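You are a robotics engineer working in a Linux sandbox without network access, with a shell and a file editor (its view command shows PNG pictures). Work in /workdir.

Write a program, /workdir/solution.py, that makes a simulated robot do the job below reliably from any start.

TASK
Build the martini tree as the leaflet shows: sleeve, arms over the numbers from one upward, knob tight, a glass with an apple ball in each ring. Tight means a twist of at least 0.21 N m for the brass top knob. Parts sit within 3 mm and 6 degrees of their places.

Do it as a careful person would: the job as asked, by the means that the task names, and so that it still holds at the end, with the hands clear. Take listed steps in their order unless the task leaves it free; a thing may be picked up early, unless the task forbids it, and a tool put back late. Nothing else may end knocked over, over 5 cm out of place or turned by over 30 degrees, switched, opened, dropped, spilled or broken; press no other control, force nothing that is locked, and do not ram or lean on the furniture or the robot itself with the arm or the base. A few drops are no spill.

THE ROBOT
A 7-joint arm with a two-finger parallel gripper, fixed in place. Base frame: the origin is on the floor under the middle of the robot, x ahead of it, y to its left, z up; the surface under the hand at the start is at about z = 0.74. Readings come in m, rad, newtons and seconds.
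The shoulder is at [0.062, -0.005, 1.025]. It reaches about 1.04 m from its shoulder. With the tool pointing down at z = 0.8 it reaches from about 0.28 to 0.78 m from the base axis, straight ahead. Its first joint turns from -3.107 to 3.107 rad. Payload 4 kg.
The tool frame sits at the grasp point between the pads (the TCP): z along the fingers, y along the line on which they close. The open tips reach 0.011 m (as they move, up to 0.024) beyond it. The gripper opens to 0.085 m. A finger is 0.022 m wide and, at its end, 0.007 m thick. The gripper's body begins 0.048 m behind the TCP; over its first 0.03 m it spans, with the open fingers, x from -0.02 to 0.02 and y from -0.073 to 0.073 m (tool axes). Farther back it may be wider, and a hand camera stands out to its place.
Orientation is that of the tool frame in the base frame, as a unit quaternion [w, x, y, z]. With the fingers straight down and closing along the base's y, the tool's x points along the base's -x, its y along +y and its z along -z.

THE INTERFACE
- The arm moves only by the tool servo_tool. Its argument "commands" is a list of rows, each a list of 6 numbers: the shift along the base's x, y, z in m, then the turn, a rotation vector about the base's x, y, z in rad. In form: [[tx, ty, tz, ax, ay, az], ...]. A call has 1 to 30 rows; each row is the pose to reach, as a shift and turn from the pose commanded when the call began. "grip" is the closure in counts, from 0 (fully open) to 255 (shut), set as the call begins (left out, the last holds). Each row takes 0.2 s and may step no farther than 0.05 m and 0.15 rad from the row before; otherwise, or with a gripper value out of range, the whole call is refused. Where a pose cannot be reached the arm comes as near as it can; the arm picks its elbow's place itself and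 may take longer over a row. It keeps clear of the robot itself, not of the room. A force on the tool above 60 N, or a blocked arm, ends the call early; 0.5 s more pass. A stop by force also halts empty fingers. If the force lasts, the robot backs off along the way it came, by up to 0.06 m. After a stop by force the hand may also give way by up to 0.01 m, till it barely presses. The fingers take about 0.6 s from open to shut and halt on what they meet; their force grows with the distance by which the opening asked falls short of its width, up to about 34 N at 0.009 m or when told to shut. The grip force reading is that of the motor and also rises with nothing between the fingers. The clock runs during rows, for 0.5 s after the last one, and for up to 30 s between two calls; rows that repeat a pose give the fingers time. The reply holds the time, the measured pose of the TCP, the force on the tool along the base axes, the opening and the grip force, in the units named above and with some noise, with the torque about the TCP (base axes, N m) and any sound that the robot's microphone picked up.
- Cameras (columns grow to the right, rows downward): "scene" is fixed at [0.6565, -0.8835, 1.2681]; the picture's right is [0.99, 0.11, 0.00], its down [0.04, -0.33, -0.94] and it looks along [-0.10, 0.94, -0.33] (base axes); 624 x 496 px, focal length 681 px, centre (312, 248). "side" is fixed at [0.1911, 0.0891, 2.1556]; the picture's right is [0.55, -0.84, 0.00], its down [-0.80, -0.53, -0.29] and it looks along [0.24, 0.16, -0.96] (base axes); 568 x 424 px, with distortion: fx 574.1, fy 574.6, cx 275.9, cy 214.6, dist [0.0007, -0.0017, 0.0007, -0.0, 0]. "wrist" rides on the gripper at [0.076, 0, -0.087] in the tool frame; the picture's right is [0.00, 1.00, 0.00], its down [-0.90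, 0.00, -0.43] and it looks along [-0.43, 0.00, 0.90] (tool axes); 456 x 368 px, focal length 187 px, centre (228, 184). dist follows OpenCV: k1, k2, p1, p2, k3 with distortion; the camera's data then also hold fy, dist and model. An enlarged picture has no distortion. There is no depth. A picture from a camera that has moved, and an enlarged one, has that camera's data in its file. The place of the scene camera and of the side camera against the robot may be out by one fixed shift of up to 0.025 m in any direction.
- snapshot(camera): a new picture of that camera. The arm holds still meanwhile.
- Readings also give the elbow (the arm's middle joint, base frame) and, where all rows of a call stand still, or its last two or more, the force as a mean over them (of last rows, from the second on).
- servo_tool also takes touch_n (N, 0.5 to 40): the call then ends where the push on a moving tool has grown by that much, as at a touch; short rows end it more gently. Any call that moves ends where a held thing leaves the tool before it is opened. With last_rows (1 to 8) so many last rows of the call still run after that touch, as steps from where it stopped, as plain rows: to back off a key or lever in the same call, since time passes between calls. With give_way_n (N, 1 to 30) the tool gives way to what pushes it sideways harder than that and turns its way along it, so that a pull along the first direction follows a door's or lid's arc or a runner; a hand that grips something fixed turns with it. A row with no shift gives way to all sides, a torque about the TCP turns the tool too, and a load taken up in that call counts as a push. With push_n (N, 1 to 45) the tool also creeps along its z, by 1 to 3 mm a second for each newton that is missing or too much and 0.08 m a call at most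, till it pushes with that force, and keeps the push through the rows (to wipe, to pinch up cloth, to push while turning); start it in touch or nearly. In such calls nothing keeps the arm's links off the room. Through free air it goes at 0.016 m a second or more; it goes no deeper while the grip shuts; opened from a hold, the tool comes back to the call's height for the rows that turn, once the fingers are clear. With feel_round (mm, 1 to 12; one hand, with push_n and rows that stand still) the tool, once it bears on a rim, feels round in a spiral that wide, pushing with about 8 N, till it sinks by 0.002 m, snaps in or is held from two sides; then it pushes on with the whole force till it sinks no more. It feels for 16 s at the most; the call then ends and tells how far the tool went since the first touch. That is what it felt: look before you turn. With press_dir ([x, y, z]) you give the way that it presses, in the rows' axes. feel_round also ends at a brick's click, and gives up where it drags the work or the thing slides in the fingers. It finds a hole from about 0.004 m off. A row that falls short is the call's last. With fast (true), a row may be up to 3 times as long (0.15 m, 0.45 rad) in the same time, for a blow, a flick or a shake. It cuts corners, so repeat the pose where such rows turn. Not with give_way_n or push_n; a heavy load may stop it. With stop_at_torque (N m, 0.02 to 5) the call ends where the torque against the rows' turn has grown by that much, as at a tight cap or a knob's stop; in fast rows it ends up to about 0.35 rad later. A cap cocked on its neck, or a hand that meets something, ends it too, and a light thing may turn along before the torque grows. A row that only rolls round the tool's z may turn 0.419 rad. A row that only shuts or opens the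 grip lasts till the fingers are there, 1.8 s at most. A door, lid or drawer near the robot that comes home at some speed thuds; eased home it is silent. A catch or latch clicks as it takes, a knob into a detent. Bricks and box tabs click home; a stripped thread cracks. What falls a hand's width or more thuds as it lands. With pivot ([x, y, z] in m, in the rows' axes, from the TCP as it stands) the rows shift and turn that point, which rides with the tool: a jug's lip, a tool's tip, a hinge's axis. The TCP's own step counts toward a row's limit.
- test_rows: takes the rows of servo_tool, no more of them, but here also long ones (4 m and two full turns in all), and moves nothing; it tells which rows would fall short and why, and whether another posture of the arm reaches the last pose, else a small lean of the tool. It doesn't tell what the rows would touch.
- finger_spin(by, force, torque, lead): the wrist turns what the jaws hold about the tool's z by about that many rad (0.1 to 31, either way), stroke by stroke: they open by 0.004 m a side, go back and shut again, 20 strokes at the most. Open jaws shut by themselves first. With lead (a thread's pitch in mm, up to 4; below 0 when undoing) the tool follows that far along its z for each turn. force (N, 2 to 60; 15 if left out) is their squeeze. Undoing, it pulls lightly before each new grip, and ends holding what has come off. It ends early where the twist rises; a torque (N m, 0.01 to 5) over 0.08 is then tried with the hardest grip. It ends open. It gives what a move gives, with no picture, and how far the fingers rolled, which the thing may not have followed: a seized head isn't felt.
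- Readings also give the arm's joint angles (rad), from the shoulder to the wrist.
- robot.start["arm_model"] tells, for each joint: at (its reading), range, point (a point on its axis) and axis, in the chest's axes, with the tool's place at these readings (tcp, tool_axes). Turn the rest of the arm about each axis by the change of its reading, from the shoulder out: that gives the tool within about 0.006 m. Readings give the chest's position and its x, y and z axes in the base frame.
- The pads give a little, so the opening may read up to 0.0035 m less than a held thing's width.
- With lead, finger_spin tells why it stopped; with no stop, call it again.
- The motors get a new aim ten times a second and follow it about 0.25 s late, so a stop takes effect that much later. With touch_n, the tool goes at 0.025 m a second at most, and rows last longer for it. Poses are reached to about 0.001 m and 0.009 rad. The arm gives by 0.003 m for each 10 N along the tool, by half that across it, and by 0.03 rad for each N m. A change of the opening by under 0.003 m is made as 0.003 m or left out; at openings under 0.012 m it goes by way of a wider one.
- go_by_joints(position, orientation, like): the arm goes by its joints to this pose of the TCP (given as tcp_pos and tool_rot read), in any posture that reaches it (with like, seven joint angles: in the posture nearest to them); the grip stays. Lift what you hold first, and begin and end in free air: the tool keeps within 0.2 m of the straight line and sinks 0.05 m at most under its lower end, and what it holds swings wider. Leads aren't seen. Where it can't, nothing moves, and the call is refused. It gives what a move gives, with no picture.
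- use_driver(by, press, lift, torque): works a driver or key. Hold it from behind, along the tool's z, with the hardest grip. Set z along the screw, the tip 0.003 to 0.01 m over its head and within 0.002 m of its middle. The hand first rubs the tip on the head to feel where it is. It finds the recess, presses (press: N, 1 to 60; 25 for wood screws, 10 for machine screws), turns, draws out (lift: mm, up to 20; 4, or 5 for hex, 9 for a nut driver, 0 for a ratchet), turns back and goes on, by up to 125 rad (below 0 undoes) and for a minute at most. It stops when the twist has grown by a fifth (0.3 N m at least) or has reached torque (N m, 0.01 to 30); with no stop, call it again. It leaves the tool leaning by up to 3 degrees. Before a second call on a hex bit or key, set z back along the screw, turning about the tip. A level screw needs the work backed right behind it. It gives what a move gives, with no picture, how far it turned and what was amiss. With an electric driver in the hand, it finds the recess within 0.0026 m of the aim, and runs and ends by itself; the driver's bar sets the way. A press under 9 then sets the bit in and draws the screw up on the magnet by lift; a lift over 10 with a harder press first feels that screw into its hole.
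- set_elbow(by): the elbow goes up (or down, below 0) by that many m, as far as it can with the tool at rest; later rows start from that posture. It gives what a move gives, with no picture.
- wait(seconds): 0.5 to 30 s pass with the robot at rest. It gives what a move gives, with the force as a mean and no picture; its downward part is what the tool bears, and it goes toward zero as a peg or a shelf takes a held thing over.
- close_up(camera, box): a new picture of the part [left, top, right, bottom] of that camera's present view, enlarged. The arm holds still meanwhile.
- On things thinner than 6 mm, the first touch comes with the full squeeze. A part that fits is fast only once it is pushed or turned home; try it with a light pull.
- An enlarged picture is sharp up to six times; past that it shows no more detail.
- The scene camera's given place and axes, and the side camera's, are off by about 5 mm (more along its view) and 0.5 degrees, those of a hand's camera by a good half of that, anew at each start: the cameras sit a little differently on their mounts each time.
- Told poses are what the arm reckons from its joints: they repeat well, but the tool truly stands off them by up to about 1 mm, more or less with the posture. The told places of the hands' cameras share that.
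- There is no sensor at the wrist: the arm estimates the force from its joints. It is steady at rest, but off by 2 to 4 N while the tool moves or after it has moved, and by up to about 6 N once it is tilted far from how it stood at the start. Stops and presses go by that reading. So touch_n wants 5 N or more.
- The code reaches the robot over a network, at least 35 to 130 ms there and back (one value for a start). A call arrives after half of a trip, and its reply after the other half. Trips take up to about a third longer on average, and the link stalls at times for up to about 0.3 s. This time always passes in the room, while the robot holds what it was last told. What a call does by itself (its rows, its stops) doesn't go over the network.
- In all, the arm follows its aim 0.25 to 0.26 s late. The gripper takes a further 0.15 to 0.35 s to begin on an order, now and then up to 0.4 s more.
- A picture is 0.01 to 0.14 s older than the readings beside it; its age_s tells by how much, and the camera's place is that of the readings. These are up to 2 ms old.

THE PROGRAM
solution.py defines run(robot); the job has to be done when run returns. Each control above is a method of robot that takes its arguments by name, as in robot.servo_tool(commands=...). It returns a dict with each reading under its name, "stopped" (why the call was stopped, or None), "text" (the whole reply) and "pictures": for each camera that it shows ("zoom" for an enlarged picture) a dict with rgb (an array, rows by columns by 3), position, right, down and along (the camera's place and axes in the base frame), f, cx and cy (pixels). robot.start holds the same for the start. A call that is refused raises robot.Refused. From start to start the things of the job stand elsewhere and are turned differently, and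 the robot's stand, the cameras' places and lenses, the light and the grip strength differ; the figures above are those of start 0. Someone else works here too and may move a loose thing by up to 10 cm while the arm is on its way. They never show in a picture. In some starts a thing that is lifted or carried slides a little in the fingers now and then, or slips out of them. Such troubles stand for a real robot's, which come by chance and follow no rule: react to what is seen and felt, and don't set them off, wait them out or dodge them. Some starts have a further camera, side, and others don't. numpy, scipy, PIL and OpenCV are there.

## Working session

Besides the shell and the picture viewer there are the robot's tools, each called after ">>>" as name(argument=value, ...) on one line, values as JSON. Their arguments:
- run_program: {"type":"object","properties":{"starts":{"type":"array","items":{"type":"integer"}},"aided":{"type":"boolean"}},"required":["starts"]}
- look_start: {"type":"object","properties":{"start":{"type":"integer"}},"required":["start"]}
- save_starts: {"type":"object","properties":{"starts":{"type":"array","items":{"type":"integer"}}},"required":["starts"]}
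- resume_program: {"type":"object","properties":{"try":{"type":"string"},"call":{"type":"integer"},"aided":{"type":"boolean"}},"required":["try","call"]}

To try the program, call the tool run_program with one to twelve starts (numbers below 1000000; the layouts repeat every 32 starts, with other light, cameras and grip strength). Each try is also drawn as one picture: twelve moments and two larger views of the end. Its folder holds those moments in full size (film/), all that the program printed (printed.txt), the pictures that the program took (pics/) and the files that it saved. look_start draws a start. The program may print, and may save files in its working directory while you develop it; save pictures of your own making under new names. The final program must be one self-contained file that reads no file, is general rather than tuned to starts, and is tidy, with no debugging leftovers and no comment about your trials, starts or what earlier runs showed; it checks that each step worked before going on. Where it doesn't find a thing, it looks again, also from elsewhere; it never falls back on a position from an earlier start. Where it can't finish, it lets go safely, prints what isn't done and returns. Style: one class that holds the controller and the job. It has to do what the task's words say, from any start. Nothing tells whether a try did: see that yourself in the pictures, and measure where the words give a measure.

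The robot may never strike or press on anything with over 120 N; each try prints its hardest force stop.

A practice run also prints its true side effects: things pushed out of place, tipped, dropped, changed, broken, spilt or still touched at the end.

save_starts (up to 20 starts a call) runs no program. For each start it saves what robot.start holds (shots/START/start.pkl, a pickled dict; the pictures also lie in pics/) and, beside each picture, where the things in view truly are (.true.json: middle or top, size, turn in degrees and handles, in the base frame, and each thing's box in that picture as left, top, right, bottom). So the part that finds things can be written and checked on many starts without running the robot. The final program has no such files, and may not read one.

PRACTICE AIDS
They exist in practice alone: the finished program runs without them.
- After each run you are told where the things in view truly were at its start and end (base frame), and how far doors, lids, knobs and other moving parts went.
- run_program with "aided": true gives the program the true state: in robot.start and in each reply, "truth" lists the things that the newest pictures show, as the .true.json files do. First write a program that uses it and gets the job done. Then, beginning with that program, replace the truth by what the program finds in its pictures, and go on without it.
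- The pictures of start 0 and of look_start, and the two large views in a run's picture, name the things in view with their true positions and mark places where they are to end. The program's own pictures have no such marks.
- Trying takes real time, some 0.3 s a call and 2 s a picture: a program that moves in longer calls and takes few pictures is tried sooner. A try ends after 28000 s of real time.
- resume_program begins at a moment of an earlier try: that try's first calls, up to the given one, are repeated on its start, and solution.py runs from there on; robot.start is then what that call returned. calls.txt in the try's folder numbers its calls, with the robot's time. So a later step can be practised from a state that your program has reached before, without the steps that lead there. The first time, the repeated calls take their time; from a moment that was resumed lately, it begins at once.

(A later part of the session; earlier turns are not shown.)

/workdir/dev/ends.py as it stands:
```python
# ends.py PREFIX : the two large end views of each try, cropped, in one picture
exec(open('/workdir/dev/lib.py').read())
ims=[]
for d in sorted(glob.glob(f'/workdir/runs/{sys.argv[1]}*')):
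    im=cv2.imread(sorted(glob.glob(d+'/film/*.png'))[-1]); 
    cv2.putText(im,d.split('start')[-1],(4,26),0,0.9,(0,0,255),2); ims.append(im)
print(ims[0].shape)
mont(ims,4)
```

View /workdir/dev/t.png

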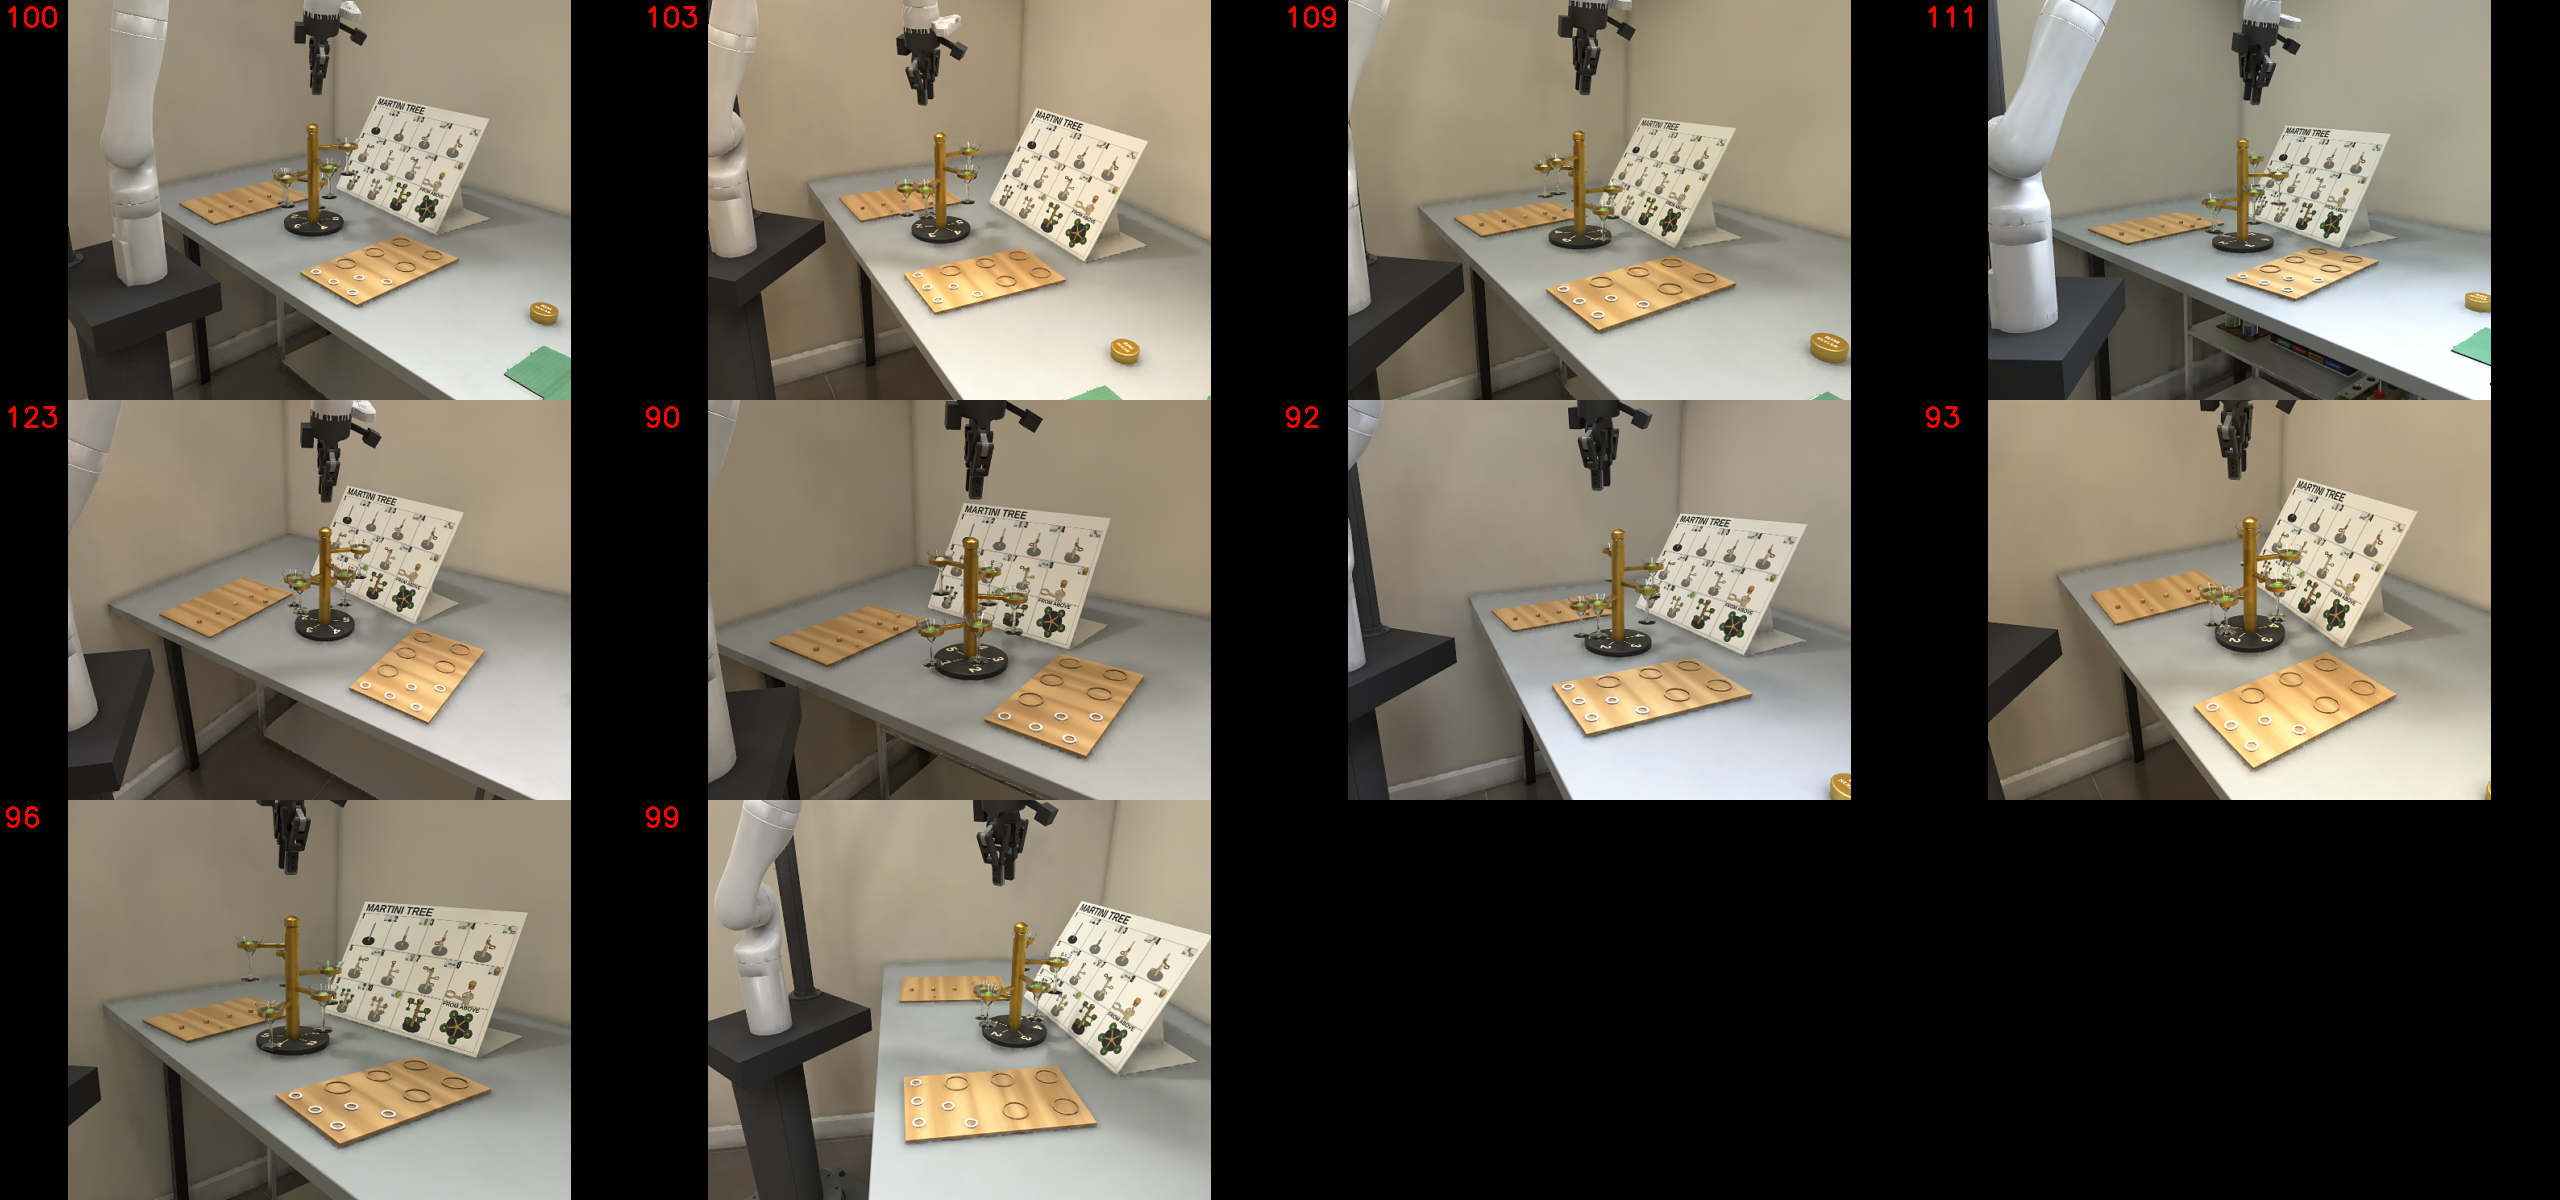

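>>> run_program(starts=[97,98,101,102,104,105,106,107,127,152])

```text
start 97: the program ran to its end; ended at 2274 s after 1375 calls; force stops 0; side effects: none; picture: runs/047_start97/film.png
truly, at the start (base frame, m): martini tree base middle [0.476, -0.147, 0.858], turned 37.0 degrees; long brass sleeve middle [0.43, 0.059, 0.783], turned 36.0 degrees; brass tree arm middle [0.331, 0.174, 0.762], turned 82.0 degrees; tasting glass middle [0.565, -0.335, 0.79], turned -85.0 degrees; apple ball middle [0.297, -0.286, 0.751], turned -137.0 degrees; brass tree arm middle [0.392, 0.165, 0.762], turned 82.0 degrees; tasting glass middle [0.48, -0.341, 0.79], turned -85.0 degrees; apple ball middle [0.34, -0.476, 0.759], turned 135.0 degrees; brass tree arm middle [0.453, 0.156, 0.762], turned 82.0 degrees; tasting glass middle [0.395, -0.348, 0.79], turned -85.0 degrees; apple ball middle [0.478, -0.509, 0.751], turned 66.0 degrees; brass tree arm middle [0.515, 0.147, 0.762], turned 82.0 degrees; tasting glass middle [0.67, -0.431, 0.782], turned 17.0 degrees; apple ball middle [0.31, -0.418, 0.759], turned 102.0 degrees; brass tree arm middle [0.642, 0.171, 0.759], turned 127.0 degrees; tasting glass middle [0.487, -0.431, 0.79], turned -85.0 degrees
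truly, at the end (base frame, m): martini tree base middle [0.476, -0.147, 0.858], turned 37.0 degrees; long brass sleeve middle [0.476, -0.147, 0.789], turned 163.0 degrees; brass tree arm middle [0.505, -0.185, 0.838], turned -53.0 degrees; tasting glass middle [0.474, -0.062, 0.857], turned -93.0 degrees; apple ball middle [0.395, -0.123, 0.908], turned -107.0 degrees; brass tree arm middle [0.431, -0.134, 0.922], turned 163.0 degrees; tasting glass middle [0.395, -0.123, 0.885], turned -78.0 degrees; apple ball middle [0.429, -0.217, 0.936], turned 163.0 degrees; brass tree arm middle [0.475, -0.1, 0.894], turned 91.0 degrees; tasting glass middle [0.556, -0.119, 0.829], turned -18.0 degrees; apple ball middle [0.556, -0.119, 0.852], turned 124.0 degrees; brass tree arm middle [0.521, -0.131, 0.866], turned 19.0 degrees; tasting glass middle [0.429, -0.217, 0.913], turned 149.0 degrees; apple ball middle [0.528, -0.215, 0.823], turned 88.0 degrees; brass tree arm middle [0.45, -0.186, 0.95], turned -125.0 degrees; tasting glass middle [0.528, -0.215, 0.8], turned 142.0 degrees
Trying again: the arm lies so in the fingers that the hand would touch something.
Trying again: stopped in row 8: the held thing left the tool.
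Trying again: stopped in row 6: the held thing left the tool.
Trying again: stopped in row 5: the held thing left the tool.
Trying again: the knob is not where it was.
The martini tree is built.

start 98: the program ran to its end; ended at 5889 s after 3986 calls; force stops 0; side effects: none; picture: runs/047_start98/film.png
truly, at the start (base frame, m): martini tree base middle [0.487, 0.268, 0.858], turned 48.0 degrees; long brass sleeve middle [0.465, 0.462, 0.783], turned 161.0 degrees; brass tree arm middle [0.105, 0.399, 0.762], turned 155.0 degrees; tasting glass middle [0.838, 0.214, 0.782], turned 42.0 degrees; apple ball middle [0.641, -0.009, 0.759], turned 167.0 degrees; brass tree arm middle [0.234, 0.393, 0.762], turned 135.0 degrees; tasting glass middle [0.649, 0.089, 0.79], turned -45.0 degrees; apple ball middle [0.545, -0.029, 0.759], turned 45.0 degrees; brass tree arm middle [0.277, 0.437, 0.762], turned 135.0 degrees; tasting glass middle [0.589, 0.029, 0.79], turned -45.0 degrees; apple ball middle [0.659, -0.089, 0.759], turned 119.0 degrees; brass tree arm middle [0.321, 0.481, 0.762], turned 135.0 degrees; tasting glass middle [0.891, 0.048, 0.763], turned 60.0 degrees; apple ball middle [0.592, -0.043, 0.759], turned 122.0 degrees; brass tree arm middle [0.399, 0.624, 0.754], turned 118.0 degrees; tasting glass middle [0.635, 0.201, 0.763], turned 49.0 degrees
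truly, at the end (base frame, m): martini tree base middle [0.487, 0.268, 0.858], turned 48.0 degrees; long brass sleeve middle [0.486, 0.268, 0.789], turned 102.0 degrees; brass tree arm middle [0.527, 0.292, 0.866], turned 30.0 degrees; tasting glass middle [0.838, 0.214, 0.782], turned 42.0 degrees; apple ball middle [0.641, -0.009, 0.759], turned 167.0 degrees; brass tree arm middle [0.522, 0.236, 0.838], turned -42.0 degrees; tasting glass middle [0.649, 0.089, 0.79], turned -45.0 degrees; apple ball middle [0.545, -0.029, 0.759], turned 45.0 degrees; brass tree arm middle [0.439, 0.273, 0.921], turned 174.0 degrees; tasting glass middle [0.589, 0.029, 0.79], turned -45.0 degrees; apple ball middle [0.659, -0.089, 0.759], turned 119.0 degrees; brass tree arm middle [0.476, 0.314, 0.894], turned 102.0 degrees; tasting glass middle [0.891, 0.048, 0.763], turned 60.0 degrees; apple ball middle [0.592, -0.043, 0.759], turned 122.0 degrees; brass tree arm middle [0.457, 0.643, 0.754], turned 128.0 degrees; tasting glass middle [0.224, 0.619, 0.782], turned 33.0 degrees
Trying again: the held thing left the tool.
Trying again: the arm is not where it was.
Trying again: found no arm that can be gripped.
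Trying again: found no arm that can be gripped.
Trying again: found no arm that can be gripped.
Trying again: found no arm that can be gripped.
Trying again: found no arm that can be gripped.
Trying again: found no arm that can be gripped.
Trying again: found no arm that can be gripped.
Trying again: found no arm that can be gripped.
Trying again: found no arm that can be gripped.
Trying again: found no arm that can be gripped.
Trying again: found no arm that can be gripped.
Trying again: found no arm that can be gripped.
Trying again: found no arm that can be gripped.
Trying again: found no arm that can be gripped.
Trying again: found no arm that can be gripped.
Trying again: found no arm that can be gripped.
Trying again: found no arm that can be gripped.
Trying again: found no arm that can be gripped.
Trying again: found no arm that can be gripped.
Trying again: found no arm that can be gripped.
Not done: arm 5, knob 1, glass 1, glass 2, glass 3, glass 4, glass 5, ball 1, ball 2, ball 3, ball 4, ball 5.

start 101: the program ran to its end; ended at 1585 s after 970 calls; force stops 0; side effects: none; picture: runs/047_start101/film.png
truly, at the start (base frame, m): martini tree base middle [0.37, 0.397, 0.858], turned 172.0 degrees; long brass sleeve middle [0.172, 0.467, 0.783], turned -69.0 degrees; brass tree arm middle [0.038, 0.507, 0.762], turned 123.0 degrees; tasting glass middle [0.582, 0.292, 0.79], turned -48.0 degrees; apple ball middle [0.519, 0.135, 0.759], turned 96.0 degrees; brass tree arm middle [0.09, 0.541, 0.762], turned 123.0 degrees; tasting glass middle [0.519, 0.234, 0.79], turned -48.0 degrees; apple ball middle [0.458, 0.085, 0.759], turned -49.0 degrees; brass tree arm middle [0.142, 0.575, 0.762], turned 123.0 degrees; tasting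 glass middle [0.456, 0.177, 0.79], turned -48.0 degrees; apple ball middle [0.495, 0.061, 0.759], turned -20.0 degrees; brass tree arm middle [0.194, 0.609, 0.762], turned 123.0 degrees; tasting glass middle [0.756, 0.284, 0.782], turned 144.0 degrees; apple ball middle [0.44, 0.002, 0.751], turned 30.0 degrees; brass tree arm middle [0.245, 0.643, 0.762], turned 123.0 degrees; tasting glass middle [0.58, 0.168, 0.79], turned -48.0 degrees
truly, at the end (base frame, m): martini tree base middle [0.37, 0.397, 0.858], turned 172.0 degrees; long brass sleeve middle [0.37, 0.398, 0.789], turned -134.0 degrees; brass tree arm middle [0.392, 0.355, 0.922], turned -62.0 degrees; tasting glass middle [0.294, 0.435, 0.828], turned -41.0 degrees; apple ball middle [0.382, 0.481, 0.824], turned 172.0 degrees; brass tree arm middle [0.416, 0.405, 0.95], turned 10.0 degrees; tasting glass middle [0.409, 0.323, 0.885], turned 138.0 degrees; apple ball middle [0.311, 0.336, 0.879], turned 12.0 degrees; brass tree arm middle [0.337, 0.363, 0.894], turned -134.0 degrees; tasting glass middle [0.311, 0.336, 0.856], turned 31.0 degrees; apple ball middle [0.294, 0.435, 0.851], turned 25.0 degrees; brass tree arm middle [0.327, 0.418, 0.866], turned 154.0 degrees; tasting glass middle [0.453, 0.412, 0.913], turned 106.0 degrees; apple ball middle [0.409, 0.322, 0.908], turned 76.0 degrees; brass tree arm middle [0.376, 0.444, 0.838], turned 82.0 degrees; tasting glass middle [0.382, 0.481, 0.801], turned -103.0 degrees
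Trying again: stopped in row 5: the held thing left the tool.
The martini tree is built.

start 102: the program ran to its end; ended at 1531 s after 932 calls; force stops 0; side effects: none; picture: runs/047_start102/film.png
truly, at the start (base frame, m): martini tree base middle [0.429, 0.356, 0.858], turned 47.0 degrees; long brass sleeve middle [0.292, 0.435, 0.783], turned -126.0 degrees; brass tree arm middle [0.111, 0.378, 0.761], turned 119.0 degrees; tasting glass middle [0.646, 0.235, 0.79], turned -48.0 degrees; apple ball middle [0.446, 0.098, 0.759], turned -131.0 degrees; brass tree arm middle [0.173, 0.453, 0.762], turned 137.0 degrees; tasting glass middle [0.583, 0.178, 0.79], turned -48.0 degrees; apple ball middle [0.489, 0.07, 0.759], turned -5.0 degrees; brass tree arm middle [0.216, 0.499, 0.762], turned 137.0 degrees; tasting glass middle [0.52, 0.121, 0.79], turned -48.0 degrees; apple ball middle [0.513, 0.029, 0.759], turned 108.0 degrees; brass tree arm middle [0.258, 0.544, 0.762], turned 137.0 degrees; tasting glass middle [0.807, 0.208, 0.763], turned -60.0 degrees; apple ball middle [0.565, -0.001, 0.759], turned 49.0 degrees; brass tree arm middle [0.314, 0.625, 0.761], turned 167.0 degrees; tasting glass middle [0.644, 0.111, 0.79], turned -48.0 degrees
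truly, at the end (base frame, m): martini tree base middle [0.429, 0.356, 0.858], turned 47.0 degrees; long brass sleeve middle [0.429, 0.356, 0.789], turned -116.0 degrees; brass tree arm middle [0.47, 0.379, 0.866], turned 29.0 degrees; tasting glass middle [0.503, 0.398, 0.829], turned -40.0 degrees; apple ball middle [0.393, 0.28, 0.935], turned -98.0 degrees; brass tree arm middle [0.382, 0.362, 0.922], turned 173.0 degrees; tasting glass middle [0.413, 0.439, 0.857], turned -171.0 degrees; apple ball middle [0.344, 0.366, 0.907], turned 43.0 degrees; brass tree arm middle [0.419, 0.403, 0.894], turned 101.0 degrees; tasting glass middle [0.344, 0.366, 0.884], turned -22.0 degrees; apple ball middle [0.413, 0.439, 0.88], turned -171.0 degrees; brass tree arm middle [0.463, 0.324, 0.838], turned -43.0 degrees; tasting glass middle [0.393, 0.28, 0.912], turned 20.0 degrees; apple ball middle [0.503, 0.398, 0.852], turned 97.0 degrees; brass tree arm middle [0.409, 0.313, 0.95], turned -115.0 degrees; tasting glass middle [0.49, 0.299, 0.801], turned 114.0 degrees
Trying again: the sleeve is not where it was let go.
Trying again: stopped in row 4: the held thing left the tool.
The martini tree is built.

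start 104: the program ran to its end; ended at 1172 s after 663 calls; force stops 0; side effects: none; picture: runs/047_start104/film.png
truly, at the start (base frame, m): martini tree base middle [0.493, 0.303, 0.858], turned 12.0 degrees; long brass sleeve middle [0.384, 0.464, 0.783], turned -47.0 degrees; brass tree arm middle [0.179, 0.414, 0.762], turned 133.0 degrees; tasting glass middle [0.844, 0.277, 0.782], turned 2.0 degrees; apple ball middle [0.509, 0.068, 0.759], turned -47.0 degrees; brass tree arm middle [0.224, 0.456, 0.762], turned 133.0 degrees; tasting glass middle [0.663, 0.226, 0.79], turned 179.0 degrees; apple ball middle [0.564, 0.022, 0.759], turned -46.0 degrees; brass tree arm middle [0.27, 0.498, 0.762], turned 133.0 degrees; tasting glass middle [0.586, 0.105, 0.79], turned -46.0 degrees; apple ball middle [0.602, -0.017, 0.759], turned -46.0 degrees; brass tree arm middle [0.315, 0.54, 0.762], turned 133.0 degrees; tasting glass middle [0.771, 0.158, 0.79], turned -46.0 degrees; apple ball middle [0.627, 0.017, 0.759], turned -154.0 degrees; brass tree arm middle [0.448, 0.708, 0.754], turned 33.0 degrees; tasting glass middle [0.709, 0.099, 0.79], turned -46.0 degrees
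truly, at the end (base frame, m): martini tree base middle [0.493, 0.302, 0.858], turned 12.0 degrees; long brass sleeve middle [0.493, 0.302, 0.789], turned -78.0 degrees; brass tree arm middle [0.512, 0.346, 0.894], turned 65.0 degrees; tasting glass middle [0.42, 0.26, 0.913], turned 57.0 degrees; apple ball middle [0.419, 0.26, 0.936], turned -11.0 degrees; brass tree arm middle [0.452, 0.279, 0.95], turned -150.0 degrees; tasting glass middle [0.528, 0.38, 0.856], turned -9.0 degrees; apple ball middle [0.577, 0.293, 0.851], turned -23.0 degrees; brass tree arm middle [0.458, 0.335, 0.922], turned 137.0 degrees; tasting glass middle [0.577, 0.293, 0.828], turned -51.0 degrees; apple ball middle [0.51, 0.22, 0.824], turned -107.0 degrees; brass tree arm middle [0.502, 0.256, 0.838], turned -78.0 degrees; tasting glass middle [0.431, 0.36, 0.885], turned -68.0 degrees; apple ball middle [0.528, 0.38, 0.879], turned -127.0 degrees; brass tree arm middle [0.54, 0.297, 0.866], turned -6.0 degrees; tasting glass middle [0.51, 0.22, 0.801], turned 103.0 degrees
The martini tree is built.

start 105: the program ran to its end; ended at 1324 s after 726 calls; force stops 0; side effects: none; picture: runs/047_start105/film.png
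truly, at the start (base frame, m): martini tree base middle [0.429, 0.441, 0.858], turned 156.0 degrees; long brass sleeve middle [0.307, 0.531, 0.783], turned -33.0 degrees; brass tree arm middle [0.119, 0.49, 0.762], turned 135.0 degrees; tasting glass middle [0.692, 0.29, 0.79], turned -14.0 degrees; apple ball middle [0.482, 0.143, 0.759], turned -43.0 degrees; brass tree arm middle [0.163, 0.534, 0.762], turned 135.0 degrees; tasting glass middle [0.597, 0.252, 0.79], turned -43.0 degrees; apple ball middle [0.589, 0.131, 0.759], turned -131.0 degrees; brass tree arm middle [0.207, 0.578, 0.762], turned 135.0 degrees; tasting glass middle [0.539, 0.189, 0.79], turned -43.0 degrees; apple ball middle [0.549, 0.004, 0.751], turned -96.0 degrees; brass tree arm middle [0.251, 0.622, 0.762], turned 135.0 degrees; tasting glass middle [0.783, 0.168, 0.763], turned 41.0 degrees; apple ball middle [0.618, 0.159, 0.759], turned -162.0 degrees; brass tree arm middle [0.354, 0.697, 0.759], turned 59.0 degrees; tasting glass middle [0.695, 0.095, 0.763], turned 23.0 degrees
truly, at the end (base frame, m): martini tree base middle [0.429, 0.441, 0.858], turned 156.0 degrees; long brass sleeve middle [0.429, 0.441, 0.789], turned 66.0 degrees; brass tree arm middle [0.439, 0.395, 0.922], turned -78.0 degrees; tasting glass middle [0.356, 0.398, 0.857], turned -8.0 degrees; apple ball middle [0.447, 0.359, 0.908], turned -13.0 degrees; brass tree arm middle [0.476, 0.437, 0.95], turned -6.0 degrees; tasting glass middle [0.464, 0.519, 0.801], turned -167.0 degrees; apple ball middle [0.463, 0.519, 0.824], turned -101.0 degrees; brass tree arm middle [0.388, 0.417, 0.894], turned -150.0 degrees; tasting glass middle [0.366, 0.498, 0.829], turned 46.0 degrees; apple ball middle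 [0.514, 0.433, 0.935], turned -58.0 degrees; brass tree arm middle [0.448, 0.484, 0.838], turned 66.0 degrees; tasting glass middle [0.514, 0.433, 0.912], turned -171.0 degrees; apple ball middle [0.366, 0.498, 0.852], turned -162.0 degrees; brass tree arm middle [0.394, 0.473, 0.866], turned 138.0 degrees; tasting glass middle [0.447, 0.359, 0.885], turned 156.0 degrees
The martini tree is built.

start 106: the program ran to its end; ended at 1442 s after 835 calls; force stops 0; side effects: none; picture: runs/047_start106/film.png
truly, at the start (base frame, m): martini tree base middle [0.533, 0.361, 0.858], turned 33.0 degrees; long brass sleeve middle [0.372, 0.513, 0.783], turned 73.0 degrees; brass tree arm middle [0.132, 0.463, 0.762], turned 131.0 degrees; tasting glass middle [0.705, 0.235, 0.79], turned -54.0 degrees; apple ball middle [0.642, -0.007, 0.751], turned 84.0 degrees; brass tree arm middle [0.179, 0.503, 0.762], turned 131.0 degrees; tasting glass middle [0.636, 0.185, 0.79], turned -54.0 degrees; apple ball middle [0.516, 0.048, 0.759], turned 48.0 degrees; brass tree arm middle [0.226, 0.543, 0.762], turned 131.0 degrees; tasting glass middle [0.567, 0.135, 0.79], turned -54.0 degrees; apple ball middle [0.625, 0.1, 0.759], turned -36.0 degrees; brass tree arm middle [0.273, 0.584, 0.762], turned 131.0 degrees; tasting glass middle [0.793, 0.279, 0.782], turned -22.0 degrees; apple ball middle [0.651, 0.065, 0.759], turned 97.0 degrees; brass tree arm middle [0.32, 0.624, 0.762], turned 131.0 degrees; tasting glass middle [0.689, 0.113, 0.79], turned -54.0 degrees
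truly, at the end (base frame, m): martini tree base middle [0.533, 0.361, 0.858], turned 32.0 degrees; long brass sleeve middle [0.533, 0.361, 0.789], turned -58.0 degrees; brass tree arm middle [0.579, 0.373, 0.866], turned 15.0 degrees; tasting glass middle [0.615, 0.383, 0.829], turned -6.0 degrees; apple ball middle [0.615, 0.383, 0.852], turned -138.0 degrees; brass tree arm middle [0.503, 0.325, 0.95], turned -130.0 degrees; tasting glass middle [0.454, 0.392, 0.885], turned -22.0 degrees; apple ball middle [0.454, 0.392, 0.908], turned 73.0 degrees; brass tree arm middle [0.489, 0.378, 0.922], turned 159.0 degrees; tasting glass middle [0.538, 0.445, 0.857], turned -176.0 degrees; apple ball middle [0.579, 0.29, 0.824], turned -22.0 degrees; brass tree arm middle [0.535, 0.409, 0.894], turned 87.0 degrees; tasting glass middle [0.48, 0.296, 0.913], turned 114.0 degrees; apple ball middle [0.48, 0.296, 0.936], turned 110.0 degrees; brass tree arm middle [0.558, 0.321, 0.838], turned -58.0 degrees; tasting glass middle [0.579, 0.29, 0.801], turned 128.0 degrees
Trying again: the held thing left the tool.
Trying again: the glass has slid in the fingers.
The martini tree is built.

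start 107: the program ran to its end; ended at 1244 s after 688 calls; force stops 0; side effects: none; picture: runs/047_start107/film.png
truly, at the start (base frame, m): martini tree base middle [0.57, 0.343, 0.858], turned -11.0 degrees; long brass sleeve middle [0.447, 0.496, 0.783], turned -45.0 degrees; brass tree arm middle [0.244, 0.439, 0.762], turned 135.0 degrees; tasting glass middle [0.763, 0.238, 0.79], turned 150.0 degrees; apple ball middle [0.64, 0.051, 0.759], turned -131.0 degrees; brass tree arm middle [0.288, 0.483, 0.762], turned 135.0 degrees; tasting glass middle [0.654, 0.197, 0.79], turned -46.0 degrees; apple ball middle [0.604, 0.072, 0.759], turned 19.0 degrees; brass tree arm middle [0.332, 0.527, 0.762], turned 135.0 degrees; tasting glass middle [0.593, 0.137, 0.79], turned -46.0 degrees; apple ball middle [0.598, 0.038, 0.759], turned 38.0 degrees; brass tree arm middle [0.376, 0.57, 0.762], turned 135.0 degrees; tasting glass middle [0.839, 0.141, 0.782], turned -18.0 degrees; apple ball middle [0.704, 0.021, 0.751], turned -43.0 degrees; brass tree arm middle [0.446, 0.682, 0.759], turned 66.0 degrees; tasting glass middle [0.717, 0.132, 0.79], turned -46.0 degrees
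truly, at the end (base frame, m): martini tree base middle [0.57, 0.343, 0.858], turned -11.0 degrees; long brass sleeve middle [0.57, 0.343, 0.789], turned -174.0 degrees; brass tree arm middle [0.561, 0.297, 0.838], turned -101.0 degrees; tasting glass middle [0.633, 0.401, 0.857], turned 140.0 degrees; apple ball middle [0.535, 0.421, 0.908], turned -90.0 degrees; brass tree arm middle [0.523, 0.338, 0.95], turned -173.0 degrees; tasting glass middle [0.535, 0.421, 0.885], turned 137.0 degrees; apple ball middle [0.633, 0.401, 0.88], turned -10.0 degrees; brass tree arm middle [0.612, 0.321, 0.866], turned -29.0 degrees; tasting glass middle [0.553, 0.261, 0.801], turned 76.0 degrees; apple ball middle [0.486, 0.334, 0.936], turned 71.0 degrees; brass tree arm middle [0.55, 0.387, 0.922], turned 114.0 degrees; tasting glass middle [0.485, 0.335, 0.913], turned -88.0 degrees; apple ball middle [0.553, 0.261, 0.824], turned -142.0 degrees; brass tree arm middle [0.605, 0.376, 0.894], turned 42.0 degrees; tasting glass middle [0.644, 0.303, 0.829], turned -57.0 degrees
The martini tree is built.

start 127: the program ran to its end; ended at 1175 s after 673 calls; force stops 0; side effects: none; picture: runs/047_start127/film.png
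truly, at the start (base frame, m): martini tree base middle [0.513, 0.307, 0.858], turned -180.0 degrees; long brass sleeve middle [0.455, 0.48, 0.754], turned 45.0 degrees; brass tree arm middle [0.249, 0.328, 0.762], turned -135.0 degrees; tasting glass middle [0.716, 0.249, 0.79], turned -45.0 degrees; apple ball middle [0.52, 0.046, 0.751], turned 81.0 degrees; brass tree arm middle [0.223, 0.472, 0.762], turned 136.0 degrees; tasting glass middle [0.656, 0.188, 0.79], turned -45.0 degrees; apple ball middle [0.578, 0.044, 0.759], turned -45.0 degrees; brass tree arm middle [0.266, 0.517, 0.762], turned 136.0 degrees; tasting glass middle [0.597, 0.128, 0.79], turned -45.0 degrees; apple ball middle [0.622, -0.026, 0.759], turned 115.0 degrees; brass tree arm middle [0.309, 0.562, 0.762], turned 136.0 degrees; tasting glass middle [0.849, 0.158, 0.782], turned 134.0 degrees; apple ball middle [0.594, 0.002, 0.759], turned -27.0 degrees; brass tree arm middle [0.352, 0.606, 0.762], turned 136.0 degrees; tasting glass middle [0.72, 0.125, 0.79], turned -45.0 degrees
truly, at the end (base frame, m): martini tree base middle [0.513, 0.307, 0.858], turned -180.0 degrees; long brass sleeve middle [0.513, 0.307, 0.789], turned 162.0 degrees; brass tree arm middle [0.467, 0.321, 0.866], turned 162.0 degrees; tasting glass middle [0.562, 0.239, 0.885], turned -31.0 degrees; apple ball middle [0.593, 0.334, 0.936], turned 100.0 degrees; brass tree arm middle [0.485, 0.268, 0.894], turned -126.0 degrees; tasting glass middle [0.463, 0.238, 0.857], turned 74.0 degrees; apple ball middle [0.512, 0.392, 0.824], turned 84.0 degrees; brass tree arm middle [0.557, 0.322, 0.95], turned 18.0 degrees; tasting glass middle [0.432, 0.332, 0.828], turned -33.0 degrees; apple ball middle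 [0.463, 0.238, 0.88], turned 110.0 degrees; brass tree arm middle [0.54, 0.269, 0.922], turned -54.0 degrees; tasting glass middle [0.593, 0.334, 0.913], turned 104.0 degrees; apple ball middle [0.562, 0.238, 0.908], turned -14.0 degrees; brass tree arm middle [0.512, 0.354, 0.838], turned 90.0 degrees; tasting glass middle [0.512, 0.392, 0.801], turned -60.0 degrees
The martini tree is built.

start 152: the program ran to its end; ended at 1324 s after 857 calls; force stops 0; side effects: none; picture: runs/047_start152/film.png
truly, at the start (base frame, m): martini tree base middle [0.21, 0.532, 0.858], turned 151.0 degrees; long brass sleeve middle [0.101, 0.646, 0.754], turned 47.0 degrees; brass tree arm middle [-0.121, 0.644, 0.762], turned 136.0 degrees; tasting glass middle [0.436, 0.423, 0.79], turned -48.0 degrees; apple ball middle [0.366, 0.287, 0.759], turned -130.0 degrees; brass tree arm middle [-0.078, 0.689, 0.762], turned 136.0 degrees; tasting glass middle [0.372, 0.367, 0.79], turned -48.0 degrees; apple ball middle [0.31, 0.25, 0.759], turned 5.0 degrees; brass tree arm middle [-0.035, 0.733, 0.762], turned 136.0 degrees; tasting glass middle [0.268, 0.4, 0.763], turned 32.0 degrees; apple ball middle [0.334, 0.157, 0.759], turned 79.0 degrees; brass tree arm middle [0.008, 0.778, 0.762], turned 136.0 degrees; tasting glass middle [0.58, 0.415, 0.782], turned -20.0 degrees; apple ball middle [0.397, 0.215, 0.759], turned 43.0 degrees; brass tree arm middle [0.092, 0.847, 0.762], turned 19.0 degrees; tasting glass middle [0.432, 0.3, 0.79], turned -48.0 degrees
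truly, at the end (base frame, m): martini tree base middle [0.21, 0.532, 0.858], turned 151.0 degrees; long brass sleeve middle [0.21, 0.532, 0.789], turned 61.0 degrees; brass tree arm middle [0.216, 0.485, 0.922], turned -83.0 degrees; tasting glass middle [0.25, 0.606, 0.801], turned -18.0 degrees; apple ball middle [0.25, 0.606, 0.824], turned -160.0 degrees; brass tree arm middle [0.256, 0.524, 0.95], turned -11.0 degrees; tasting glass middle [0.133, 0.496, 0.857], turned -29.0 degrees; apple ball middle [0.152, 0.594, 0.851], turned 1.0 degrees; brass tree arm middle [0.167, 0.512, 0.894], turned -155.0 degrees; tasting glass middle [0.293, 0.516, 0.912], turned -116.0 degrees; apple ball middle [0.293, 0.516, 0.935], turned 115.0 degrees; brass tree arm middle [0.177, 0.567, 0.866], turned 133.0 degrees; tasting glass middle [0.152, 0.594, 0.828], turned -62.0 degrees; apple ball middle [0.133, 0.496, 0.88], turned 99.0 degrees; brass tree arm middle [0.232, 0.574, 0.838], turned 61.0 degrees; tasting glass middle [0.22, 0.448, 0.884], turned -8.0 degrees
Trying again: the sleeve does not go in.
Trying again: the sleeve does not go in.
The martini tree is built.
```

```bash
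cd /workdir; cp solution.py dev/final047.py; python dev/ends.py 047; ls runs/047_start98 runs/047_start98/film; ls runs/047_start98/pics | wc -l; head -5 runs/047_start98/calls.txt | cut -c1-300
```

```text
(400, 640, 3)
runs/047_start98:
calls.txt
film
film.png
pics
printed.txt
solution.py

runs/047_start98/film:
00_0s.png
01_5280s.png
02_5499s.png
03_5573s.png
04_5650s.png
05_5703s.png
06_5735s.png
07_5786s.png
08_5829s.png
09_5854s.png
10_5867s.png
11_5889s.png
4728
1 1.6 s servo_tool
2 7.8 s go_by_joints
3 8.9 s wait
4 9.0 s close_up
5 9.1 s close_up
```

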